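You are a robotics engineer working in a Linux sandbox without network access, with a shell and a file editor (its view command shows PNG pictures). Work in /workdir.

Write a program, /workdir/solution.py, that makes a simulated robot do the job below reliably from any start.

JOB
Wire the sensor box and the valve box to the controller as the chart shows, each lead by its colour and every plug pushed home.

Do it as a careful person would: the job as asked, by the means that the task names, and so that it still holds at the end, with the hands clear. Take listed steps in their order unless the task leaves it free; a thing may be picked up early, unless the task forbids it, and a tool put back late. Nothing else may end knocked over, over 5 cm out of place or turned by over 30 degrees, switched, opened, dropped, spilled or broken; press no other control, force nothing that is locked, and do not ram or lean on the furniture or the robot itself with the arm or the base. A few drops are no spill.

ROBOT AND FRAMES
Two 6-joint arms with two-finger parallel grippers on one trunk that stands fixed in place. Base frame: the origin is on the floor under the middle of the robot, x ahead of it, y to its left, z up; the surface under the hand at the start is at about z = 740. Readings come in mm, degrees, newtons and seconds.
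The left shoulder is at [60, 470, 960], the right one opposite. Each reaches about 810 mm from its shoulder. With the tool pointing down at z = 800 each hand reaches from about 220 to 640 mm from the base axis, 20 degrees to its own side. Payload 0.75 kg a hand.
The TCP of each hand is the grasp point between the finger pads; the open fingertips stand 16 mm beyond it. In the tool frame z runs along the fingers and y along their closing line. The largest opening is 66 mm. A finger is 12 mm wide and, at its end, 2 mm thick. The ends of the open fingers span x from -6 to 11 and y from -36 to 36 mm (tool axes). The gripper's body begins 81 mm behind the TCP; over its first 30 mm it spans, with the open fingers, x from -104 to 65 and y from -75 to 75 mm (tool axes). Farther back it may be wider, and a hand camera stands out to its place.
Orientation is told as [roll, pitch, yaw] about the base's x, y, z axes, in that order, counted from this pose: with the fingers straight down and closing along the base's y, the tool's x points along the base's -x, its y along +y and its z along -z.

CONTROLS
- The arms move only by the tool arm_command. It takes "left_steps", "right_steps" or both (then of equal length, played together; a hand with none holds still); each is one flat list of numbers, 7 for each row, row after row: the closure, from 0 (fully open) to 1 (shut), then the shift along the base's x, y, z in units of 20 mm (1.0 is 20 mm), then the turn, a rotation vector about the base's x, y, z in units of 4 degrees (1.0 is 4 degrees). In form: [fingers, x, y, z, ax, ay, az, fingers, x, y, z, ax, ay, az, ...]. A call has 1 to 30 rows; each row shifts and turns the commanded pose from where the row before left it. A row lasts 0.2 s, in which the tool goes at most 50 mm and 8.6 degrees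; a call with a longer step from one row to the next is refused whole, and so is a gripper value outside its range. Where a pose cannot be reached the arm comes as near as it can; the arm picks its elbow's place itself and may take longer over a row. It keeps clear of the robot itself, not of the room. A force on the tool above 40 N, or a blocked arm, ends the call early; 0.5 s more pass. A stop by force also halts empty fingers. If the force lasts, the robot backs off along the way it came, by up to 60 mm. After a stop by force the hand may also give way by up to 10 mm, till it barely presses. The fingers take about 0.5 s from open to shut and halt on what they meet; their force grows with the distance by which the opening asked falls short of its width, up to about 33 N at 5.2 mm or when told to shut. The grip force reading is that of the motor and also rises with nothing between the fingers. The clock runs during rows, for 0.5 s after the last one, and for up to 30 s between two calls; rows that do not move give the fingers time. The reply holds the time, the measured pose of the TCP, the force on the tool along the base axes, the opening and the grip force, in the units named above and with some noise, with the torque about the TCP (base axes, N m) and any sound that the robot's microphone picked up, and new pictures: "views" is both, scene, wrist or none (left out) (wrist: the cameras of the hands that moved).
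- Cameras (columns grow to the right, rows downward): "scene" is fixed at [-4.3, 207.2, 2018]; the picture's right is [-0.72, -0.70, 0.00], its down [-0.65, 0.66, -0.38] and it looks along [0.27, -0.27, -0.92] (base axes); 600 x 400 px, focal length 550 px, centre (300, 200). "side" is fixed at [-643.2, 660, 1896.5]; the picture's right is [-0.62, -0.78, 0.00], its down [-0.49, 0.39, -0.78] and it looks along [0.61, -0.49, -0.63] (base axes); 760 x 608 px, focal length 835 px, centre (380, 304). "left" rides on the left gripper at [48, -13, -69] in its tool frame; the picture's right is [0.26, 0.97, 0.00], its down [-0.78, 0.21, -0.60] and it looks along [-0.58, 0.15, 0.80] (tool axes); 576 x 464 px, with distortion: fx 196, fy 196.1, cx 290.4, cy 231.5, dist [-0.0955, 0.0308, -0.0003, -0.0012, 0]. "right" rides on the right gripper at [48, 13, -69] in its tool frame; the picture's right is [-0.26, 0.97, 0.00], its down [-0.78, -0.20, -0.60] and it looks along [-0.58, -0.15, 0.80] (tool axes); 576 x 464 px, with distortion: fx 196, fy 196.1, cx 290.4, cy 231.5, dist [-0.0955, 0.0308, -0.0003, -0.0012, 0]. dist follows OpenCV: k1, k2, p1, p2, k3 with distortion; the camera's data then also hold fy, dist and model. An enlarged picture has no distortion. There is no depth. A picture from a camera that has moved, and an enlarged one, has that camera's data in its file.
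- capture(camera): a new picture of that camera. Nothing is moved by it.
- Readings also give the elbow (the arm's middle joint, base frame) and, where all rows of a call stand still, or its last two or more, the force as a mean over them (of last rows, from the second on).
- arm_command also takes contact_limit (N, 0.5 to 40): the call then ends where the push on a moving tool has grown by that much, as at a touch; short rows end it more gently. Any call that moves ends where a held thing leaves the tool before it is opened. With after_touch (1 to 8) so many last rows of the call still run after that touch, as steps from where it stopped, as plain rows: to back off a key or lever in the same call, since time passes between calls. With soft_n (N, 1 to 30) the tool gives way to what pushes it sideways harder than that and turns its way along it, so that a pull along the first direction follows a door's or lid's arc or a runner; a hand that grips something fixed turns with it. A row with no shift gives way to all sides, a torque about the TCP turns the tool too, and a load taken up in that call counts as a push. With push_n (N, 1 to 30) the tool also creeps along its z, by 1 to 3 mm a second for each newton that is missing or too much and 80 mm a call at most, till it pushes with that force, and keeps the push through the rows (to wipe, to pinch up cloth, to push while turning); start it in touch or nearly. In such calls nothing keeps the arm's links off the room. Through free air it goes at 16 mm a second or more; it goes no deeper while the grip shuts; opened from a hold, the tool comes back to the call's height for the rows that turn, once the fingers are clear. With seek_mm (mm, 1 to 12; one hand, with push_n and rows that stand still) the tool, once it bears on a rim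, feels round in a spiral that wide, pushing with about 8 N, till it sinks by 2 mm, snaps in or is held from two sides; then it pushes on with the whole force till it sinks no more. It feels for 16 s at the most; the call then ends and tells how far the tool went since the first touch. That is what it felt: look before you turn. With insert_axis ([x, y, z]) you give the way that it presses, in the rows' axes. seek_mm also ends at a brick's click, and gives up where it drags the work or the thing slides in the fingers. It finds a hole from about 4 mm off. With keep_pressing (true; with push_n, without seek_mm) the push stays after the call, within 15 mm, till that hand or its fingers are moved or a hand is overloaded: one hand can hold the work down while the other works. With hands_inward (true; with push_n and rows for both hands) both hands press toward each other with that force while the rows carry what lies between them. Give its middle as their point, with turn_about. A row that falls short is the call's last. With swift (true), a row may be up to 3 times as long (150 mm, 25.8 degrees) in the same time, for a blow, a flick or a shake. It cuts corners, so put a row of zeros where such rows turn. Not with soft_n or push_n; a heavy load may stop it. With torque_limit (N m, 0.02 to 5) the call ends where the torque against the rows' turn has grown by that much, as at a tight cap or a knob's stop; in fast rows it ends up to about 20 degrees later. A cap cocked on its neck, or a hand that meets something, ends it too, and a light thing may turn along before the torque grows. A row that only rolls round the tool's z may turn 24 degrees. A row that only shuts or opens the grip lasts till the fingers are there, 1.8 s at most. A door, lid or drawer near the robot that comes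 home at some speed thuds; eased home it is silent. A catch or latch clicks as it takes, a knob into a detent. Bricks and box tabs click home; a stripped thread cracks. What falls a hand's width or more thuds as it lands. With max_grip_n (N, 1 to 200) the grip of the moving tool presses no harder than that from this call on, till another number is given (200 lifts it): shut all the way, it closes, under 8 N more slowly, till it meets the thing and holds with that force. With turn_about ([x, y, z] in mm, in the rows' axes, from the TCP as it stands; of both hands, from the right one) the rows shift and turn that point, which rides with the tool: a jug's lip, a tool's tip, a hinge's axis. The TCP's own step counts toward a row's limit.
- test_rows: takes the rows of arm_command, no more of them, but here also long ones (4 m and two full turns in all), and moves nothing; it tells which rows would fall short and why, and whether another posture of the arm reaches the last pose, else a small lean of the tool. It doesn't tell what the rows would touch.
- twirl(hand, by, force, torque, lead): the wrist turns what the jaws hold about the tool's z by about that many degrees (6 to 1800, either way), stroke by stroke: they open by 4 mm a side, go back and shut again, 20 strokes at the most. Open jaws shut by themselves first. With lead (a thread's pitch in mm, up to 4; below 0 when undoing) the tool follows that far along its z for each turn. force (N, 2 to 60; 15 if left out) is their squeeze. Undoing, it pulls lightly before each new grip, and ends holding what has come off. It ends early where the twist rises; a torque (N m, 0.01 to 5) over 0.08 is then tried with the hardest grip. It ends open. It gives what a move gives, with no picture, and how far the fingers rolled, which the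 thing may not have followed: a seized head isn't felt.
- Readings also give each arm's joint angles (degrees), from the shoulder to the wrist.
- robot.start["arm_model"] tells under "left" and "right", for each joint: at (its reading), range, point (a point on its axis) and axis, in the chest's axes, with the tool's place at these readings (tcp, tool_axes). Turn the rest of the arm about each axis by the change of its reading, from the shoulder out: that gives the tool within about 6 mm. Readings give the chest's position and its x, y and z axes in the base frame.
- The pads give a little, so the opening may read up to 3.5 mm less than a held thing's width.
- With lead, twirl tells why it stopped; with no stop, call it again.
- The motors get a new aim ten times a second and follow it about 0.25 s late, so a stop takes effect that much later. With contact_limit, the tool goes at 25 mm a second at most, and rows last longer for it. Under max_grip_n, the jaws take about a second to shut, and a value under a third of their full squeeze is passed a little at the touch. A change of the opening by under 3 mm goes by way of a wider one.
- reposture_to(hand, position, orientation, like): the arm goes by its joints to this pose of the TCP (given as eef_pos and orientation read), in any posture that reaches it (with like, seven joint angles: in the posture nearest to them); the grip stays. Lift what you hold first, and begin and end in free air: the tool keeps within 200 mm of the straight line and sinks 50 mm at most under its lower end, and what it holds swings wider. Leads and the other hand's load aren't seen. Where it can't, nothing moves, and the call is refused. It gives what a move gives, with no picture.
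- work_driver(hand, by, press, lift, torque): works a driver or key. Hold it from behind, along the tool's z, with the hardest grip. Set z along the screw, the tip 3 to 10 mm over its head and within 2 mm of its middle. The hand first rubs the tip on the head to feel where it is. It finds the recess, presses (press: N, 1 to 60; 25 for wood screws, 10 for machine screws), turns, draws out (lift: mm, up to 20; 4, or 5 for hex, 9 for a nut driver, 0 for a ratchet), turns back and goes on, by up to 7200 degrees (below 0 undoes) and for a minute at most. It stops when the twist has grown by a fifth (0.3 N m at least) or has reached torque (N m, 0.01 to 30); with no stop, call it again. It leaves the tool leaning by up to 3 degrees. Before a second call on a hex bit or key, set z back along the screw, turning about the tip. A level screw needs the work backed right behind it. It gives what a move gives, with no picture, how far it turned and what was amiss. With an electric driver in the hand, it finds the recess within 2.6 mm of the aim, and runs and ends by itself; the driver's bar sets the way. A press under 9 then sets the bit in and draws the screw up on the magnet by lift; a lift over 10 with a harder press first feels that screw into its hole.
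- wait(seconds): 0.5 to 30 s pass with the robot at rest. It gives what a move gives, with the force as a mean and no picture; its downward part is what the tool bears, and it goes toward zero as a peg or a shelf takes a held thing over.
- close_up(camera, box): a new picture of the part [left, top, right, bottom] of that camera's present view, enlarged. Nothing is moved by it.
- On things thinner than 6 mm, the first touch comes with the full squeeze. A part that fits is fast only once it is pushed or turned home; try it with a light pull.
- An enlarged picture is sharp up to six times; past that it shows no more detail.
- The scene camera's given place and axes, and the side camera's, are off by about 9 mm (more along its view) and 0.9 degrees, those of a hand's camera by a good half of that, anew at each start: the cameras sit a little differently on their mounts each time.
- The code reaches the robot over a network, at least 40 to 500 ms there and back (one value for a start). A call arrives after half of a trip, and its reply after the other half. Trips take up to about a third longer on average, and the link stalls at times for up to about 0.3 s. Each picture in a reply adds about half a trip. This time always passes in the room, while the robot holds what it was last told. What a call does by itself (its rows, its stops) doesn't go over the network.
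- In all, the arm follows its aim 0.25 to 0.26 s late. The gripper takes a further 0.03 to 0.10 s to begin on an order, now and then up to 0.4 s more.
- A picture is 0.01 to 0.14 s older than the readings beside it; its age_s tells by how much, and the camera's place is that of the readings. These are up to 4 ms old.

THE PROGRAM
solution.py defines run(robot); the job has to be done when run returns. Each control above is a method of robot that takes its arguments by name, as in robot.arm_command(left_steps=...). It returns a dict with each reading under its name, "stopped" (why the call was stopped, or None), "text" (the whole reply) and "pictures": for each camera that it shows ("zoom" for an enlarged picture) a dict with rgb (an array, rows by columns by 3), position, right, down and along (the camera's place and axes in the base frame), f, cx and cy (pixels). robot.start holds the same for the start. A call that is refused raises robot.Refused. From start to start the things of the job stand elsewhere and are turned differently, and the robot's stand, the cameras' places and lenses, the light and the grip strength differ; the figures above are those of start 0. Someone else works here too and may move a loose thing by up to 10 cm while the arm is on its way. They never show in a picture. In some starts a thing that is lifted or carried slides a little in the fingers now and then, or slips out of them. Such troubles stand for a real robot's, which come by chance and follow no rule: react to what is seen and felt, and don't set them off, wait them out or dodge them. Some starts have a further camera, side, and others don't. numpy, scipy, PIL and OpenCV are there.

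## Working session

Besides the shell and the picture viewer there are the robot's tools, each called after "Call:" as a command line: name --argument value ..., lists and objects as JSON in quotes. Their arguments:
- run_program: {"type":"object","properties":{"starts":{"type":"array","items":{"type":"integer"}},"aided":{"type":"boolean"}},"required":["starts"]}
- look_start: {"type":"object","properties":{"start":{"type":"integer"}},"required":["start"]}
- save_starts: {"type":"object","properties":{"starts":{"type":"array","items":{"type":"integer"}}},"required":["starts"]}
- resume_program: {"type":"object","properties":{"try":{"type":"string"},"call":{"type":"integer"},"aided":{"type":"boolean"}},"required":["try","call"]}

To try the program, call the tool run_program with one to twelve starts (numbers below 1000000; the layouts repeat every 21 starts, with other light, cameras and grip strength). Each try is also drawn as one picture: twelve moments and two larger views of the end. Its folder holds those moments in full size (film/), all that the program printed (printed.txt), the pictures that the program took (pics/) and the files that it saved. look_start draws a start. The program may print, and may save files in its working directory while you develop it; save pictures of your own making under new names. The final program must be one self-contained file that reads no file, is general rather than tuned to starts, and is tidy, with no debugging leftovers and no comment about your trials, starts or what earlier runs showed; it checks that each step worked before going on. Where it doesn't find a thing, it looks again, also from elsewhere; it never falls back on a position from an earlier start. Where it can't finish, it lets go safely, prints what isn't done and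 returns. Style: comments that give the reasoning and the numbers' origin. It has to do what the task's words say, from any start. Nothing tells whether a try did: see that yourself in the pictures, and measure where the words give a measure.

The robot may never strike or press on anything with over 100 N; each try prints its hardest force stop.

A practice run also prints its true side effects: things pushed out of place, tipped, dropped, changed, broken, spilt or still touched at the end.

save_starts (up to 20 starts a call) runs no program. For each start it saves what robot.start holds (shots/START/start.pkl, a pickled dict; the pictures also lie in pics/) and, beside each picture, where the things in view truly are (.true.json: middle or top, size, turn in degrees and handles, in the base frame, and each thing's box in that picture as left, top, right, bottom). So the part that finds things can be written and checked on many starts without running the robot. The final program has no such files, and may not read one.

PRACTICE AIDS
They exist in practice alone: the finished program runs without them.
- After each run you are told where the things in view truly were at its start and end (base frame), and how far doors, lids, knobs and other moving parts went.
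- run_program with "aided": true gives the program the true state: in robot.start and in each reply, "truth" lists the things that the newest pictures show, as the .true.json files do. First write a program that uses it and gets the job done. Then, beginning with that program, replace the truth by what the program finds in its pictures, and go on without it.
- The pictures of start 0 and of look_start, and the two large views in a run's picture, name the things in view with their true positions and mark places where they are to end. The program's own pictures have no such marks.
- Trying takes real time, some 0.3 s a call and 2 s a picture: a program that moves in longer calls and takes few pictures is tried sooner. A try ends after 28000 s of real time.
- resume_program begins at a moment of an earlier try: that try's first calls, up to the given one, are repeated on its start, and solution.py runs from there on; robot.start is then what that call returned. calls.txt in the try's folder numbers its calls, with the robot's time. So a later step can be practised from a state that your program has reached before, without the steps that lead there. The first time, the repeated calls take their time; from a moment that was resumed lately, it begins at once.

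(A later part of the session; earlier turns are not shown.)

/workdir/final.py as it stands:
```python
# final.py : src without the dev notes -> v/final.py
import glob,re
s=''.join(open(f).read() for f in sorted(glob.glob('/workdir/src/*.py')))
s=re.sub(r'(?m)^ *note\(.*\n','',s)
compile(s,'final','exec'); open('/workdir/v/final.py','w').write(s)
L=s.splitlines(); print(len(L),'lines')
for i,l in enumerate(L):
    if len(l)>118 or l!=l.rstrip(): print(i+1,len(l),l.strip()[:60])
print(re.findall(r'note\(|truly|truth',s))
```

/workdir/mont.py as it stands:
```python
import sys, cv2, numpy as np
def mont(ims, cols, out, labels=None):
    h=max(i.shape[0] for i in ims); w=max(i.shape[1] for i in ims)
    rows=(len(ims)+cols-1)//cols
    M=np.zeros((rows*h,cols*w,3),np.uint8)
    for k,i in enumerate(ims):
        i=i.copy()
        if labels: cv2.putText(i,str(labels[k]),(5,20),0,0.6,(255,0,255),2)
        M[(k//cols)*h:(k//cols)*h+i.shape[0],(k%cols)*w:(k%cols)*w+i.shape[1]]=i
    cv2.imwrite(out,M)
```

```bash
cd /workdir; python3 final.py; cp v/final.py solution.py; python3 lint.py solution.py; grep -n -E "open\(|pickle|print\(" solution.py; tail -75 solution.py
```

```text
1691 lines
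['truly']
unused globals {'run'}
unused attrs set()
unused def run
1686:        print("Done: all plugs snapped home, and are seen in their sockets.")
1689:        print(f"Not done: {reason}. Not known to be home: {', '.join(missing) or 'any plug'}.")

    def search(self):
        """Looks for the missing plugs, from more and more places and in their sockets."""
        stations = ((110, 220, 40), (110, 260, 12), (40, 160, 20), (230, 160, 20), (300, 250, 20), (130, 130, 5))
        for station in stations:
            for arm in self.arms_in_turn():
                self.look_over(arm, *station)
                if any(self.loose.values()):
                    return
            for socket in self.open_ends() if station is stations[0] else ():
                gap = self.gap_at(socket)
                if gap is not None:
                    return self.plug_in_again(socket, gap)
        raise Unfinished("no loose plug is to be seen")

    def step(self):
        """Wires one plug, or moves one that is in the way, and then looks at what has changed."""
        (plug, socket), under = self.next_step()
        _, arm, hold = self.best_grasp(plug, socket)
        # A plug that has twice failed where it lies gets a new place.
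        if under or arm is None or self.setbacks_at(plug.middle) % 3 == 2:
            plug, socket = under or (plug, socket)
            self.move_aside(plug, socket)
        elif self.wire(plug, socket, arm, hold):
            plug = None
        if plug:
            self.setbacks.append(plug.middle)
        if self.open_ends():
            self.look_over(self.active)

    def check(self):
        """Looks at every plug once more; those that aren't home count as open again."""
        for socket in sorted(self.seated, reverse=self.active.side == "right"):
            gap = self.gap_at(socket)
            # A plug that is home stands 1 mm off the box; the spring holds any other 4 mm farther out.
            if gap is None or gap > 3.7:
                self.seated.remove(socket)
        return not self.open_ends()

    def work(self):
        self.row = survey(self.arms)
        self.wiring = self.read_wiring()
        for arm in self.arms_in_turn():
            self.look_over(arm)
        for _ in range(40):                  # five tries for each plug
            if not self.open_ends() and self.check():
                return
            if any(self.loose.values()):
                self.step()
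            else:
                self.search()
        raise Unfinished("too many tries failed")

    def clear_off(self):
        """Lays down a plug that is still in the fingers, and takes both hands away."""
        arm = self.active
        if holding(arm) and self.row:
            back = shifted(arm.pose, -25 * self.row.frame[:3, 0])        # its pin may be in a socket
            lowest = apply(back, [(x, 0, TIP_Z) for x in (TIP_FAR, TIP_NEAR)])[:, 2].min()
            arm.go(back, lifted(back, self.row.table + 3 - lowest), pace=8.0, learn=0)
            self.let_go(arm)
        for arm in self.arms_in_turn():
            self.park(arm)


def run(robot):
    job = Job(robot)
    try:
        job.work()
        print("Done: all plugs snapped home, and are seen in their sockets.")
    except (Unfinished, robot.Refused, np.linalg.LinAlgError) as reason:
        missing = [f"{job.colour_of(socket)} to {SOCKET_NAMES[socket]}" for socket in job.open_ends()]
        print(f"Not done: {reason}. Not known to be home: {', '.join(missing) or 'any plug'}.")
    finally:
        job.clear_off()
```

Call:
run_program --starts '[1008,1030,1052,1074,1096,1118,1140,1162,1184,1206,1228]'

```text
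start 1008: the program ran to its end; ended at 607 s after 273 calls; force stops 0; side effects: none; picture: runs/023_start1008/film.png
truly, at the start (base frame, mm): red lab lead middle [243.0, 91.0, 742.0]; red lab plug middle [314.0, 173.0, 746.0], turned -57.0 degrees; red lab plug middle [346.0, 123.0, 746.0], turned -57.0 degrees; yellow lab lead middle [316.0, -41.0, 743.0]; yellow lab plug middle [416.0, 1.0, 746.0], turned -84.0 degrees; yellow lab plug middle [422.0, -59.0, 746.0], turned -82.0 degrees; green lab lead middle [299.0, -137.0, 744.0]; green lab plug middle [401.0, -96.0, 746.0], turned -80.0 degrees; green lab plug middle [405.0, -153.0, 746.0], turned -85.0 degrees; blue lab lead middle [312.0, -319.0, 743.0]; blue lab plug middle [414.0, -284.0, 746.0], turned -88.0 degrees; blue lab plug middle [417.0, -344.0, 746.0], turned -88.0 degrees; wiring chart middle [731.0, -139.0, 873.0], turned -79.0 degrees
truly, at the end (base frame, mm): red lab lead middle [400.0, 122.0, 757.0]; red lab plug middle [500.0, 190.0, 776.0], turned -90.0 degrees; red lab plug middle [500.0, 53.0, 776.0], turned -91.0 degrees; yellow lab lead middle [401.0, 52.0, 762.0]; yellow lab plug middle [500.0, 140.0, 776.0], turned -90.0 degrees; yellow lab plug middle [500.0, -37.0, 776.0], turned -92.0 degrees; green lab lead middle [403.0, -172.0, 756.0]; green lab plug middle [500.0, -83.0, 776.0], turned -90.0 degrees; green lab plug middle [500.0, -260.0, 776.0], turned -90.0 degrees; blue lab lead middle [399.0, -241.0, 757.0]; blue lab plug middle [500.0, -173.0, 776.0], turned -90.0 degrees; blue lab plug middle [500.0, -310.0, 776.0], turned -90.0 degrees; pressure gauge middle [370.0, 555.0, 765.0], turned -90.0 degrees; orange t-shirt middle [439.0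, -723.0, 764.0], its own corners (two of the hem, then the upper outer ends) [[371.0, -734.0, 741.0], [396.0, -732.0, 742.0], [472.0, -769.0, 741.0], [364.0, -614.0, 741.0]], the middle of its top edge [485.0, -674.0, 742.0], 21% lying open; clamp bar middle [535.0, 645.0, 744.0], turned -90.0 degrees
Done: all plugs snapped home, and are seen in their sockets.

start 1030: the program ran to its end; ended at 576 s after 278 calls; force stops 0; side effects: none; picture: runs/023_start1030/film.png
truly, at the start (base frame, mm): red lab lead middle [349.0, 183.0, 743.0]; red lab plug middle [428.0, 258.0, 746.0], turned -63.0 degrees; red lab plug middle [456.0, 204.0, 746.0], turned -63.0 degrees; yellow lab lead middle [317.0, 67.0, 743.0]; yellow lab plug middle [402.0, 134.0, 746.0], turned -67.0 degrees; yellow lab plug middle [425.0, 79.0, 746.0], turned -67.0 degrees; green lab lead middle [275.0, -2.0, 744.0]; green lab plug middle [382.0, 12.0, 746.0], turned -99.0 degrees; green lab plug middle [375.0, -49.0, 746.0], turned -97.0 degrees; blue lab lead middle [350.0, -212.0, 743.0]; blue lab plug middle [452.0, -176.0, 746.0], turned -86.0 degrees; blue lab plug middle [455.0, -235.0, 746.0], turned -86.0 degrees
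truly, at the end (base frame, mm): red lab lead middle [400.0, 222.0, 757.0]; red lab plug middle [500.0, 290.0, 776.0], turned -90.0 degrees; red lab plug middle [500.0, 153.0, 776.0], turned -91.0 degrees; yellow lab lead middle [402.0, 152.0, 760.0]; yellow lab plug middle [500.0, 240.0, 776.0], turned -90.0 degrees; yellow lab plug middle [500.0, 63.0, 776.0], turned -91.0 degrees; green lab lead middle [402.0, -72.0, 761.0]; green lab plug middle [500.0, 17.0, 776.0], turned -89.0 degrees; green lab plug middle [500.0, -160.0, 776.0], turned -90.0 degrees; blue lab lead middle [400.0, -141.0, 756.0]; blue lab plug middle [500.0, -73.0, 776.0], turned -89.0 degrees; blue lab plug middle [500.0, -210.0, 776.0], turned -90.0 degrees; orange t-shirt middle [439.0, -623.0, 764.0], its own corners (two of the hem, then the upper outer ends) [[371.0, -634.0, 741.0], [396.0, -632.0, 742.0], [472.0, -669.0, 741.0], [364.0, -514.0, 741.0]], the middle of its top edge [485.0, -574.0, 742.0], 21% lying open; pressure gauge middle [370.0, 655.0, 765.0], turned -90.0 degrees
Done: all plugs snapped home, and are seen in their sockets.

start 1052: the program ran to its end; ended at 665 s after 285 calls; force stops 0; side effects: none; picture: runs/023_start1052/film.png
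truly, at the start (base frame, mm): red lab lead middle [273.0, 149.0, 739.0]; red lab plug middle [352.0, 223.0, 746.0], turned -63.0 degrees; red lab plug middle [379.0, 170.0, 746.0], turned -64.0 degrees; yellow lab lead middle [372.0, 89.0, 743.0]; yellow lab plug middle [476.0, 120.0, 746.0], turned -90.0 degrees; yellow lab plug middle [477.0, 60.0, 746.0], turned -90.0 degrees; green lab lead middle [350.0, -35.0, 743.0]; green lab plug middle [458.0, -43.0, 746.0], turned -110.0 degrees; green lab plug middle [437.0, -99.0, 746.0], turned -110.0 degrees; blue lab lead middle [363.0, -266.0, 743.0]; blue lab plug middle [462.0, -219.0, 746.0], turned -81.0 degrees; blue lab plug middle [471.0, -279.0, 746.0], turned -81.0 degrees
truly, at the end (base frame, mm): red lab lead middle [449.0, 173.0, 757.0]; red lab plug middle [550.0, 240.0, 776.0], turned -90.0 degrees; red lab plug middle [550.0, 103.0, 776.0], turned -91.0 degrees; yellow lab lead middle [450.0, 111.0, 761.0]; yellow lab plug middle [550.0, 190.0, 776.0], turned -90.0 degrees; yellow lab plug middle [550.0, 13.0, 776.0], turned -91.0 degrees; green lab lead middle [451.0, -122.0, 761.0]; green lab plug middle [550.0, -33.0, 776.0], turned -89.0 degrees; green lab plug middle [550.0, -210.0, 776.0], turned -90.0 degrees; blue lab lead middle [449.0, -192.0, 757.0]; blue lab plug middle [550.0, -123.0, 776.0], turned -89.0 degrees; blue lab plug middle [550.0, -260.0, 776.0], turned -90.0 degrees; pressure gauge middle [420.0, 605.0, 765.0], turned -90.0 degrees; orange t-shirt middle [489.0, -673.0, 764.0], its own corners (two of the hem, then the upper outer ends) [[421.0, -684.0, 741.0], [446.0, -682.0, 742.0], [522.0, -719.0, 741.0], [414.0, -564.0, 741.0]], the middle of its top edge [535.0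, -624.0, 742.0], 21% lying open
Done: all plugs snapped home, and are seen in their sockets.

start 1074: the program ran to its end; ended at 602 s after 301 calls; force stops 0; side effects: none; picture: runs/023_start1074/film.png
truly, at the start (base frame, mm): red lab lead middle [325.0, 384.0, 743.0]; red lab plug middle [442.0, 399.0, 746.0], turned -95.0 degrees; red lab plug middle [413.0, 338.0, 746.0], turned -98.0 degrees; yellow lab lead middle [353.0, 262.0, 743.0]; yellow lab plug middle [465.0, 257.0, 746.0], turned -104.0 degrees; yellow lab plug middle [443.0, 213.0, 746.0], turned -105.0 degrees; green lab lead middle [313.0, -47.0, 743.0]; green lab plug middle [386.0, 32.0, 746.0], turned -58.0 degrees; green lab plug middle [418.0, -19.0, 746.0], turned -58.0 degrees; blue lab lead middle [283.0, -158.0, 744.0]; blue lab plug middle [386.0, -124.0, 746.0], turned -86.0 degrees; blue lab plug middle [389.0, -183.0, 746.0], turned -89.0 degrees; wiring chart middle [731.0, -25.0, 873.0], turned -89.0 degrees
truly, at the end (base frame, mm): red lab lead middle [400.0, 271.0, 757.0]; red lab plug middle [500.0, 340.0, 775.0], turned -90.0 degrees; red lab plug middle [500.0, 203.0, 776.0], turned -90.0 degrees; yellow lab lead middle [403.0, 202.0, 757.0]; yellow lab plug middle [500.0, 290.0, 776.0], turned -90.0 degrees; yellow lab plug middle [500.0, 113.0, 776.0], turned -91.0 degrees; green lab lead middle [403.0, -22.0, 756.0]; green lab plug middle [500.0, 67.0, 776.0], turned -90.0 degrees; green lab plug middle [500.0, -110.0, 776.0], turned -90.0 degrees; blue lab lead middle [399.0, -91.0, 758.0]; blue lab plug middle [500.0, -23.0, 776.0], turned -89.0 degrees; blue lab plug middle [500.0, -160.0, 776.0], turned -89.0 degrees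; orange t-shirt middle [439.0, -573.0, 764.0], its own corners (two of the hem, then the upper outer ends) [[371.0, -584.0, 741.0], [396.0, -581.0, 742.0], [472.0, -619.0, 741.0], [364.0, -464.0, 741.0]], the middle of its top edge [485.0, -524.0, 742.0], 21% lying open; pressure gauge middle [370.0, 705.0, 765.0], turned -90.0 degrees
Done: all plugs snapped home, and are seen in their sockets.

start 1096: the program ran to its end; ended at 699 s after 318 calls; force stops 0; side effects: none; picture: runs/023_start1096/film.png
truly, at the start (base frame, mm): red lab lead middle [346.0, 245.0, 743.0]; red lab plug middle [431.0, 312.0, 746.0], turned -68.0 degrees; red lab plug middle [454.0, 256.0, 746.0], turned -68.0 degrees; yellow lab lead middle [320.0, 83.0, 744.0]; yellow lab plug middle [413.0, 142.0, 746.0], turned -74.0 degrees; yellow lab plug middle [427.0, 83.0, 746.0], turned -74.0 degrees; green lab lead middle [304.0, 7.0, 744.0]; green lab plug middle [409.0, -20.0, 746.0], turned -119.0 degrees; green lab plug middle [379.0, -71.0, 746.0], turned -121.0 degrees; blue lab lead middle [333.0, -124.0, 743.0]; blue lab plug middle [441.0, -128.0, 746.0], turned -109.0 degrees; blue lab plug middle [422.0, -185.0, 746.0], turned -109.0 degrees; wiring chart middle [713.0, 92.0, 873.0], turned -93.0 degrees
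truly, at the end (base frame, mm): red lab lead middle [400.0, 222.0, 757.0]; red lab plug middle [500.0, 290.0, 776.0], turned -90.0 degrees; red lab plug middle [500.0, 153.0, 776.0], turned -91.0 degrees; yellow lab lead middle [413.0, 122.0, 763.0]; yellow lab plug middle [500.0, 240.0, 776.0], turned -90.0 degrees; yellow lab plug middle [500.0, 62.0, 776.0], turned -90.0 degrees; green lab lead middle [406.0, -55.0, 759.0]; green lab plug middle [500.0, 17.0, 776.0], turned -90.0 degrees; green lab plug middle [500.0, -160.0, 776.0], turned -90.0 degrees; blue lab lead middle [400.0, -141.0, 756.0]; blue lab plug middle [500.0, -73.0, 776.0], turned -89.0 degrees; blue lab plug middle [500.0, -210.0, 776.0], turned -90.0 degrees; pressure gauge middle [370.0, 655.0, 765.0], turned -90.0 degrees; orange t-shirt middle [439.0, -623.0, 764.0], its own corners (two of the hem, then the upper outer ends) [[371.0, -634.0, 741.0], [396.0, -632.0, 742.0], [472.0, -669.0, 741.0], [364.0, -514.0, 741.0]], the middle of its top edge [485.0, -574.0, 742.0], 21% lying open
Done: all plugs snapped home, and are seen in their sockets.

start 1118: the program ran to its end; ended at 670 s after 289 calls; force stops 0; side effects: none; picture: runs/023_start1118/film.png
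truly, at the start (base frame, mm): red lab lead middle [272.0, 395.0, 743.0]; red lab plug middle [380.0, 379.0, 746.0], turned -115.0 degrees; red lab plug middle [355.0, 324.0, 746.0], turned -115.0 degrees; yellow lab lead middle [241.0, 142.0, 744.0]; yellow lab plug middle [340.0, 191.0, 746.0], turned -76.0 degrees; yellow lab plug middle [348.0, 131.0, 746.0], turned -84.0 degrees; green lab lead middle [270.0, 50.0, 743.0]; green lab plug middle [377.0, 36.0, 746.0], turned -115.0 degrees; green lab plug middle [353.0, -20.0, 746.0], turned -114.0 degrees; blue lab lead middle [302.0, -136.0, 743.0]; blue lab plug middle [401.0, -93.0, 746.0], turned -83.0 degrees; blue lab plug middle [409.0, -153.0, 746.0], turned -83.0 degrees; wiring chart middle [674.0, 62.0, 873.0], turned -86.0 degrees
truly, at the end (base frame, mm): red lab lead middle [350.0, 271.0, 757.0]; red lab plug middle [450.0, 340.0, 776.0], turned -90.0 degrees; red lab plug middle [450.0, 203.0, 776.0], turned -90.0 degrees; yellow lab lead middle [353.0, 202.0, 757.0]; yellow lab plug middle [450.0, 290.0, 776.0], turned -90.0 degrees; yellow lab plug middle [450.0, 113.0, 776.0], turned -91.0 degrees; green lab lead middle [353.0, -22.0, 756.0]; green lab plug middle [450.0, 67.0, 776.0], turned -90.0 degrees; green lab plug middle [450.0, -110.0, 776.0], turned -90.0 degrees; blue lab lead middle [349.0, -87.0, 759.0]; blue lab plug middle [450.0, -22.0, 776.0], turned -90.0 degrees; blue lab plug middle [450.0, -160.0, 776.0], turned -90.0 degrees; orange t-shirt middle [389.0, -573.0, 764.0], its own corners (two of the hem, then the upper outer ends) [[321.0, -584.0, 741.0], [346.0, -581.0, 742.0], [422.0, -619.0, 741.0], [314.0, -464.0, 741.0]], the middle of its top edge [435.0,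 -524.0, 742.0], 21% lying open; pressure gauge middle [320.0, 705.0, 765.0], turned -90.0 degrees
Done: all plugs snapped home, and are seen in their sockets.

start 1140: the program ran to its end; ended at 646 s after 280 calls; force stops 0; side effects: none; picture: runs/023_start1140/film.png
truly, at the start (base frame, mm): red lab lead middle [254.0, 416.0, 743.0]; red lab plug middle [358.0, 447.0, 746.0], turned -90.0 degrees; red lab plug middle [358.0, 386.0, 746.0], turned -90.0 degrees; yellow lab lead middle [245.0, 195.0, 743.0]; yellow lab plug middle [353.0, 197.0, 746.0], turned -105.0 degrees; yellow lab plug middle [338.0, 139.0, 746.0], turned -105.0 degrees; green lab lead middle [294.0, 42.0, 743.0]; green lab plug middle [398.0, 70.0, 746.0], turned -91.0 degrees; green lab plug middle [397.0, 10.0, 746.0], turned -91.0 degrees; blue lab lead middle [259.0, -152.0, 743.0]; blue lab plug middle [333.0, -74.0, 746.0], turned -60.0 degrees; blue lab plug middle [364.0, -126.0, 746.0], turned -60.0 degrees; pressure gauge middle [320.0, 755.0, 765.0], turned -90.0 degrees
truly, at the end (base frame, mm): red lab lead middle [350.0, 321.0, 757.0]; red lab plug middle [451.0, 390.0, 776.0], turned -90.0 degrees; red lab plug middle [450.0, 252.0, 776.0], turned -90.0 degrees; yellow lab lead middle [352.0, 251.0, 759.0]; yellow lab plug middle [450.0, 340.0, 776.0], turned -90.0 degrees; yellow lab plug middle [450.0, 162.0, 776.0], turned -90.0 degrees; green lab lead middle [353.0, 28.0, 756.0]; green lab plug middle [450.0, 117.0, 776.0], turned -90.0 degrees; green lab plug middle [450.0, -60.0, 776.0], turned -90.0 degrees; blue lab lead middle [349.0, -41.0, 758.0]; blue lab plug middle [450.0, 27.0, 776.0], turned -89.0 degrees; blue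 lab plug middle [450.0, -110.0, 776.0], turned -89.0 degrees; orange t-shirt middle [389.0, -523.0, 764.0], its own corners (two of the hem, then the upper outer ends) [[321.0, -534.0, 741.0], [346.0, -532.0, 742.0], [422.0, -569.0, 741.0], [314.0, -414.0, 741.0]], the middle of its top edge [435.0, -474.0, 742.0], 21% lying open; pressure gauge middle [320.0, 755.0, 765.0], turned -90.0 degrees
Done: all plugs snapped home, and are seen in their sockets.

start 1162: the program ran to its end; ended at 621 s after 298 calls; force stops 0; side effects: none; picture: runs/023_start1162/film.png
truly, at the start (base frame, mm): red lab lead middle [242.0, 300.0, 742.0]; red lab plug middle [316.0, 379.0, 746.0], turned -59.0 degrees; red lab plug middle [346.0, 327.0, 746.0], turned -60.0 degrees; yellow lab lead middle [351.0, 309.0, 743.0]; yellow lab plug middle [460.0, 309.0, 746.0], turned -106.0 degrees; yellow lab plug middle [443.0, 251.0, 746.0], turned -106.0 degrees; green lab lead middle [344.0, 27.0, 743.0]; green lab plug middle [441.0, 74.0, 746.0], turned -80.0 degrees; green lab plug middle [451.0, 15.0, 746.0], turned -80.0 degrees; blue lab lead middle [346.0, -94.0, 743.0]; blue lab plug middle [451.0, -64.0, 746.0], turned -90.0 degrees; blue lab plug middle [450.0, -124.0, 746.0], turned -90.0 degrees; wiring chart middle [710.0, 43.0, 873.0], turned -88.0 degrees
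truly, at the end (base frame, mm): red lab lead middle [399.0, 322.0, 757.0]; red lab plug middle [500.0, 390.0, 776.0], turned -90.0 degrees; red lab plug middle [500.0, 252.0, 775.0], turned -90.0 degrees; yellow lab lead middle [403.0, 252.0, 756.0]; yellow lab plug middle [500.0, 340.0, 776.0], turned -90.0 degrees; yellow lab plug middle [500.0, 163.0, 776.0], turned -90.0 degrees; green lab lead middle [401.0, 25.0, 761.0]; green lab plug middle [500.0, 117.0, 776.0], turned -89.0 degrees; green lab plug middle [500.0, -60.0, 776.0], turned -91.0 degrees; blue lab lead middle [399.0, -42.0, 758.0]; blue lab plug middle [500.0, 27.0, 776.0], turned -88.0 degrees; blue lab plug middle [500.0, -110.0, 776.0], turned -90.0 degrees; orange t-shirt middle [439.0, -523.0, 764.0], its own corners (two of the hem, then the upper outer ends) [[371.0, -534.0, 741.0], [396.0, -531.0, 742.0], [472.0, -569.0, 741.0], [364.0, -414.0, 741.0]], the middle of its top edge [485.0, -474.0, 742.0], 21% lying open; pressure gauge middle [370.0, 755.0, 765.0], turned -90.0 degrees
Done: all plugs snapped home, and are seen in their sockets.

start 1184: the program ran to its end; ended at 594 s after 281 calls; force stops 0; side effects: none; picture: runs/023_start1184/film.png
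truly, at the start (base frame, mm): red lab lead middle [364.0, 152.0, 743.0]; red lab plug middle [428.0, 236.0, 746.0], turned -53.0 degrees; red lab plug middle [472.0, 189.0, 746.0], turned -59.0 degrees; yellow lab lead middle [430.0, 176.0, 750.0]; yellow lab plug middle [488.0, 114.0, 746.0], turned 52.0 degrees; yellow lab plug middle [467.0, 75.0, 746.0], turned 15.0 degrees; green lab lead middle [343.0, -10.0, 743.0]; green lab plug middle [451.0, -5.0, 746.0], turned -103.0 degrees; green lab plug middle [437.0, -63.0, 746.0], turned -103.0 degrees; blue lab lead middle [269.0, -262.0, 743.0]; blue lab plug middle [339.0, -179.0, 746.0], turned -57.0 degrees; blue lab plug middle [372.0, -229.0, 746.0], turned -56.0 degrees
truly, at the end (base frame, mm): red lab lead middle [400.0, 172.0, 757.0]; red lab plug middle [501.0, 240.0, 776.0], turned -90.0 degrees; red lab plug middle [500.0, 103.0, 776.0], turned -91.0 degrees; yellow lab lead middle [424.0, 100.0, 770.0]; yellow lab plug middle [500.0, 190.0, 776.0], turned 90.0 degrees; yellow lab plug middle [500.0, 13.0, 776.0], turned 89.0 degrees; green lab lead middle [402.0, -122.0, 757.0]; green lab plug middle [500.0, -33.0, 776.0], turned -88.0 degrees; green lab plug middle [500.0, -210.0, 776.0], turned -90.0 degrees; blue lab lead middle [399.0, -191.0, 757.0]; blue lab plug middle [500.0, -123.0, 776.0], turned -89.0 degrees; blue lab plug middle [500.0, -260.0, 776.0], turned -90.0 degrees; pressure gauge middle [370.0, 605.0, 765.0], turned -90.0 degrees; orange t-shirt middle [439.0, -673.0, 764.0], its own corners (two of the hem, then the upper outer ends) [[371.0, -684.0, 741.0], [396.0, -682.0, 742.0], [472.0, -719.0, 741.0], [364.0, -564.0, 741.0]], the middle of its top edge [485.0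, -624.0, 742.0], 21% lying open; clamp bar middle [535.0, 695.0, 744.0], turned -90.0 degrees
Done: all plugs snapped home, and are seen in their sockets.

start 1206: the program ran to its end; ended at 628 s after 292 calls; force stops 0; side effects: none; picture: runs/023_start1206/film.png
truly, at the start (base frame, mm): red lab lead middle [271.0, 278.0, 744.0]; red lab plug middle [378.0, 292.0, 746.0], turned -98.0 degrees; red lab plug middle [370.0, 234.0, 746.0], turned -100.0 degrees; yellow lab lead middle [290.0, 183.0, 743.0]; yellow lab plug middle [398.0, 178.0, 746.0], turned -108.0 degrees; yellow lab plug middle [379.0, 121.0, 746.0], turned -109.0 degrees; green lab lead middle [266.0, -21.0, 743.0]; green lab plug middle [370.0, 10.0, 746.0], turned -89.0 degrees; green lab plug middle [371.0, -50.0, 746.0], turned -89.0 degrees; blue lab lead middle [310.0, -252.0, 743.0]; blue lab plug middle [380.0, -169.0, 746.0], turned -56.0 degrees; blue lab plug middle [413.0, -219.0, 746.0], turned -56.0 degrees; wiring chart middle [684.0, 109.0, 873.0], turned -87.0 degrees
truly, at the end (base frame, mm): red lab lead middle [349.0, 223.0, 757.0]; red lab plug middle [450.0, 290.0, 776.0], turned -90.0 degrees; red lab plug middle [450.0, 153.0, 776.0], turned -91.0 degrees; yellow lab lead middle [352.0, 155.0, 759.0]; yellow lab plug middle [450.0, 240.0, 776.0], turned -90.0 degrees; yellow lab plug middle [450.0, 63.0, 776.0], turned -90.0 degrees; green lab lead middle [352.0, -72.0, 759.0]; green lab plug middle [450.0, 17.0, 776.0], turned -90.0 degrees; green lab plug middle [450.0, -160.0, 776.0], turned -90.0 degrees; blue lab lead middle [350.0, -141.0, 757.0]; blue lab plug middle [450.0, -73.0, 776.0], turned -89.0 degrees; blue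 lab plug middle [450.0, -210.0, 776.0], turned -90.0 degrees; orange t-shirt middle [389.0, -623.0, 764.0], its own corners (two of the hem, then the upper outer ends) [[321.0, -634.0, 741.0], [346.0, -631.0, 742.0], [422.0, -669.0, 741.0], [314.0, -514.0, 741.0]], the middle of its top edge [435.0, -574.0, 742.0], 21% lying open; pressure gauge middle [320.0, 655.0, 765.0], turned -90.0 degrees; clamp bar middle [485.0, 745.0, 744.0], turned -90.0 degrees
Done: all plugs snapped home, and are seen in their sockets.

start 1228: the program ran to its end; ended at 541 s after 272 calls; force stops 0; side effects: none; picture: runs/023_start1228/film.png
truly, at the start (base frame, mm): red lab lead middle [337.0, 218.0, 743.0]; red lab plug middle [434.0, 267.0, 746.0], turned -79.0 degrees; red lab plug middle [445.0, 208.0, 746.0], turned -79.0 degrees; yellow lab lead middle [294.0, 2.0, 743.0]; yellow lab plug middle [384.0, 62.0, 746.0], turned -73.0 degrees; yellow lab plug middle [402.0, 4.0, 746.0], turned -73.0 degrees; green lab lead middle [358.0, -160.0, 743.0]; green lab plug middle [439.0, -89.0, 746.0], turned -65.0 degrees; green lab plug middle [465.0, -143.0, 746.0], turned -64.0 degrees; blue lab lead middle [318.0, -281.0, 743.0]; blue lab plug middle [383.0, -192.0, 746.0], turned -49.0 degrees; blue lab plug middle [420.0, -245.0, 746.0], turned -55.0 degrees; wiring chart middle [710.0, 97.0, 873.0], turned -91.0 degrees
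truly, at the end (base frame, mm): red lab lead middle [400.0, 171.0, 757.0]; red lab plug middle [500.0, 240.0, 776.0], turned -90.0 degrees; red lab plug middle [500.0, 103.0, 776.0], turned -91.0 degrees; yellow lab lead middle [401.0, 102.0, 761.0]; yellow lab plug middle [500.0, 190.0, 776.0], turned -90.0 degrees; yellow lab plug middle [500.0, 13.0, 776.0], turned -92.0 degrees; green lab lead middle [402.0, -122.0, 757.0]; green lab plug middle [500.0, -33.0, 776.0], turned -89.0 degrees; green lab plug middle [500.0, -210.0, 776.0], turned -90.0 degrees; blue lab lead middle [399.0, -192.0, 757.0]; blue lab plug middle [500.0, -123.0, 776.0], turned -89.0 degrees; blue lab plug middle [500.0, -260.0, 776.0], turned -90.0 degrees; pressure gauge middle [370.0, 605.0, 765.0], turned -90.0 degrees; orange t-shirt middle [439.0, -673.0, 764.0], its own corners (two of the hem, then the upper outer ends) [[371.0, -684.0, 741.0], [396.0, -682.0, 742.0], [472.0, -719.0, 741.0], [364.0, -564.0, 741.0]], the middle of its top edge [485.0, -624.0, 742.0], 21% lying open
Done: all plugs snapped home, and are seen in their sockets.
```

```bash
cd /workdir; ls runs/023_start1184 runs/023_start1184/film; head -c 700 runs/023_start1184/calls.txt; echo; grep -h -i -o -E "heard[^;|]{0,25}|thud|pop|stopped[^;|]{0,60}" runs/023*/calls.txt | sort | uniq -c; python3 - <<'E'
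import glob,cv2
from mont import mont
ds=sorted(glob.glob('/workdir/runs/023_start*'))
ims=[cv2.imread(sorted(glob.glob(d+'/film/11_*'))[0]) for d in ds]
print(ims[0].shape)
h,w=ims[0].shape[:2]
mont([cv2.rotate(cv2.resize(m,(540,int(540*h/w)),interpolation=cv2.INTER_AREA),cv2.ROTATE_180) for m in ims],3,'/workdir/v/a.png',[d[-4:] for d in ds])
E
```

```text
runs/023_start1184:
calls.txt
film
film.png
pics
printed.txt
solution.py

runs/023_start1184/film:
00_0s.png
01_32s.png
02_63s.png
03_92s.png
04_117s.png
05_152s.png
06_207s.png
07_259s.png
08_326s.png
09_405s.png
10_504s.png
11_594s.png
1 4.1 s arm_command
2 8.6 s arm_command
3 12.0 s arm_command
4 12.2 s close_up
5 16.4 s arm_command
6 16.5 s close_up
7 16.7 s close_up
8 20.2 s arm_command
9 20.3 s close_up
10 20.6 s close_up
11 24.0 s arm_command
12 24.2 s close_up
13 24.4 s close_up
14 28.7 s arm_command
15 32.2 s arm_command
16 32.3 s close_up
17 36.0 s arm_command
18 36.2 s close_up
19 36.4 s close_up
20 40.0 s arm_command
21 40.2 s close_up
22 40.4 s close_up
23 43.9 s arm_command
24 44.1 s close_up
25 44.3 s close_up
26 48.3 s arm_command
27 52.8 s arm_command
28 53.0 s close_up
29 53.2 s close_up
30 57.0 s arm_command
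31 57.2 s close_up
32 57.4 s close_up
33 62.5 s arm_command
34 66.8 s arm_command
35 66.9 s close_u
(400, 640, 3)
```

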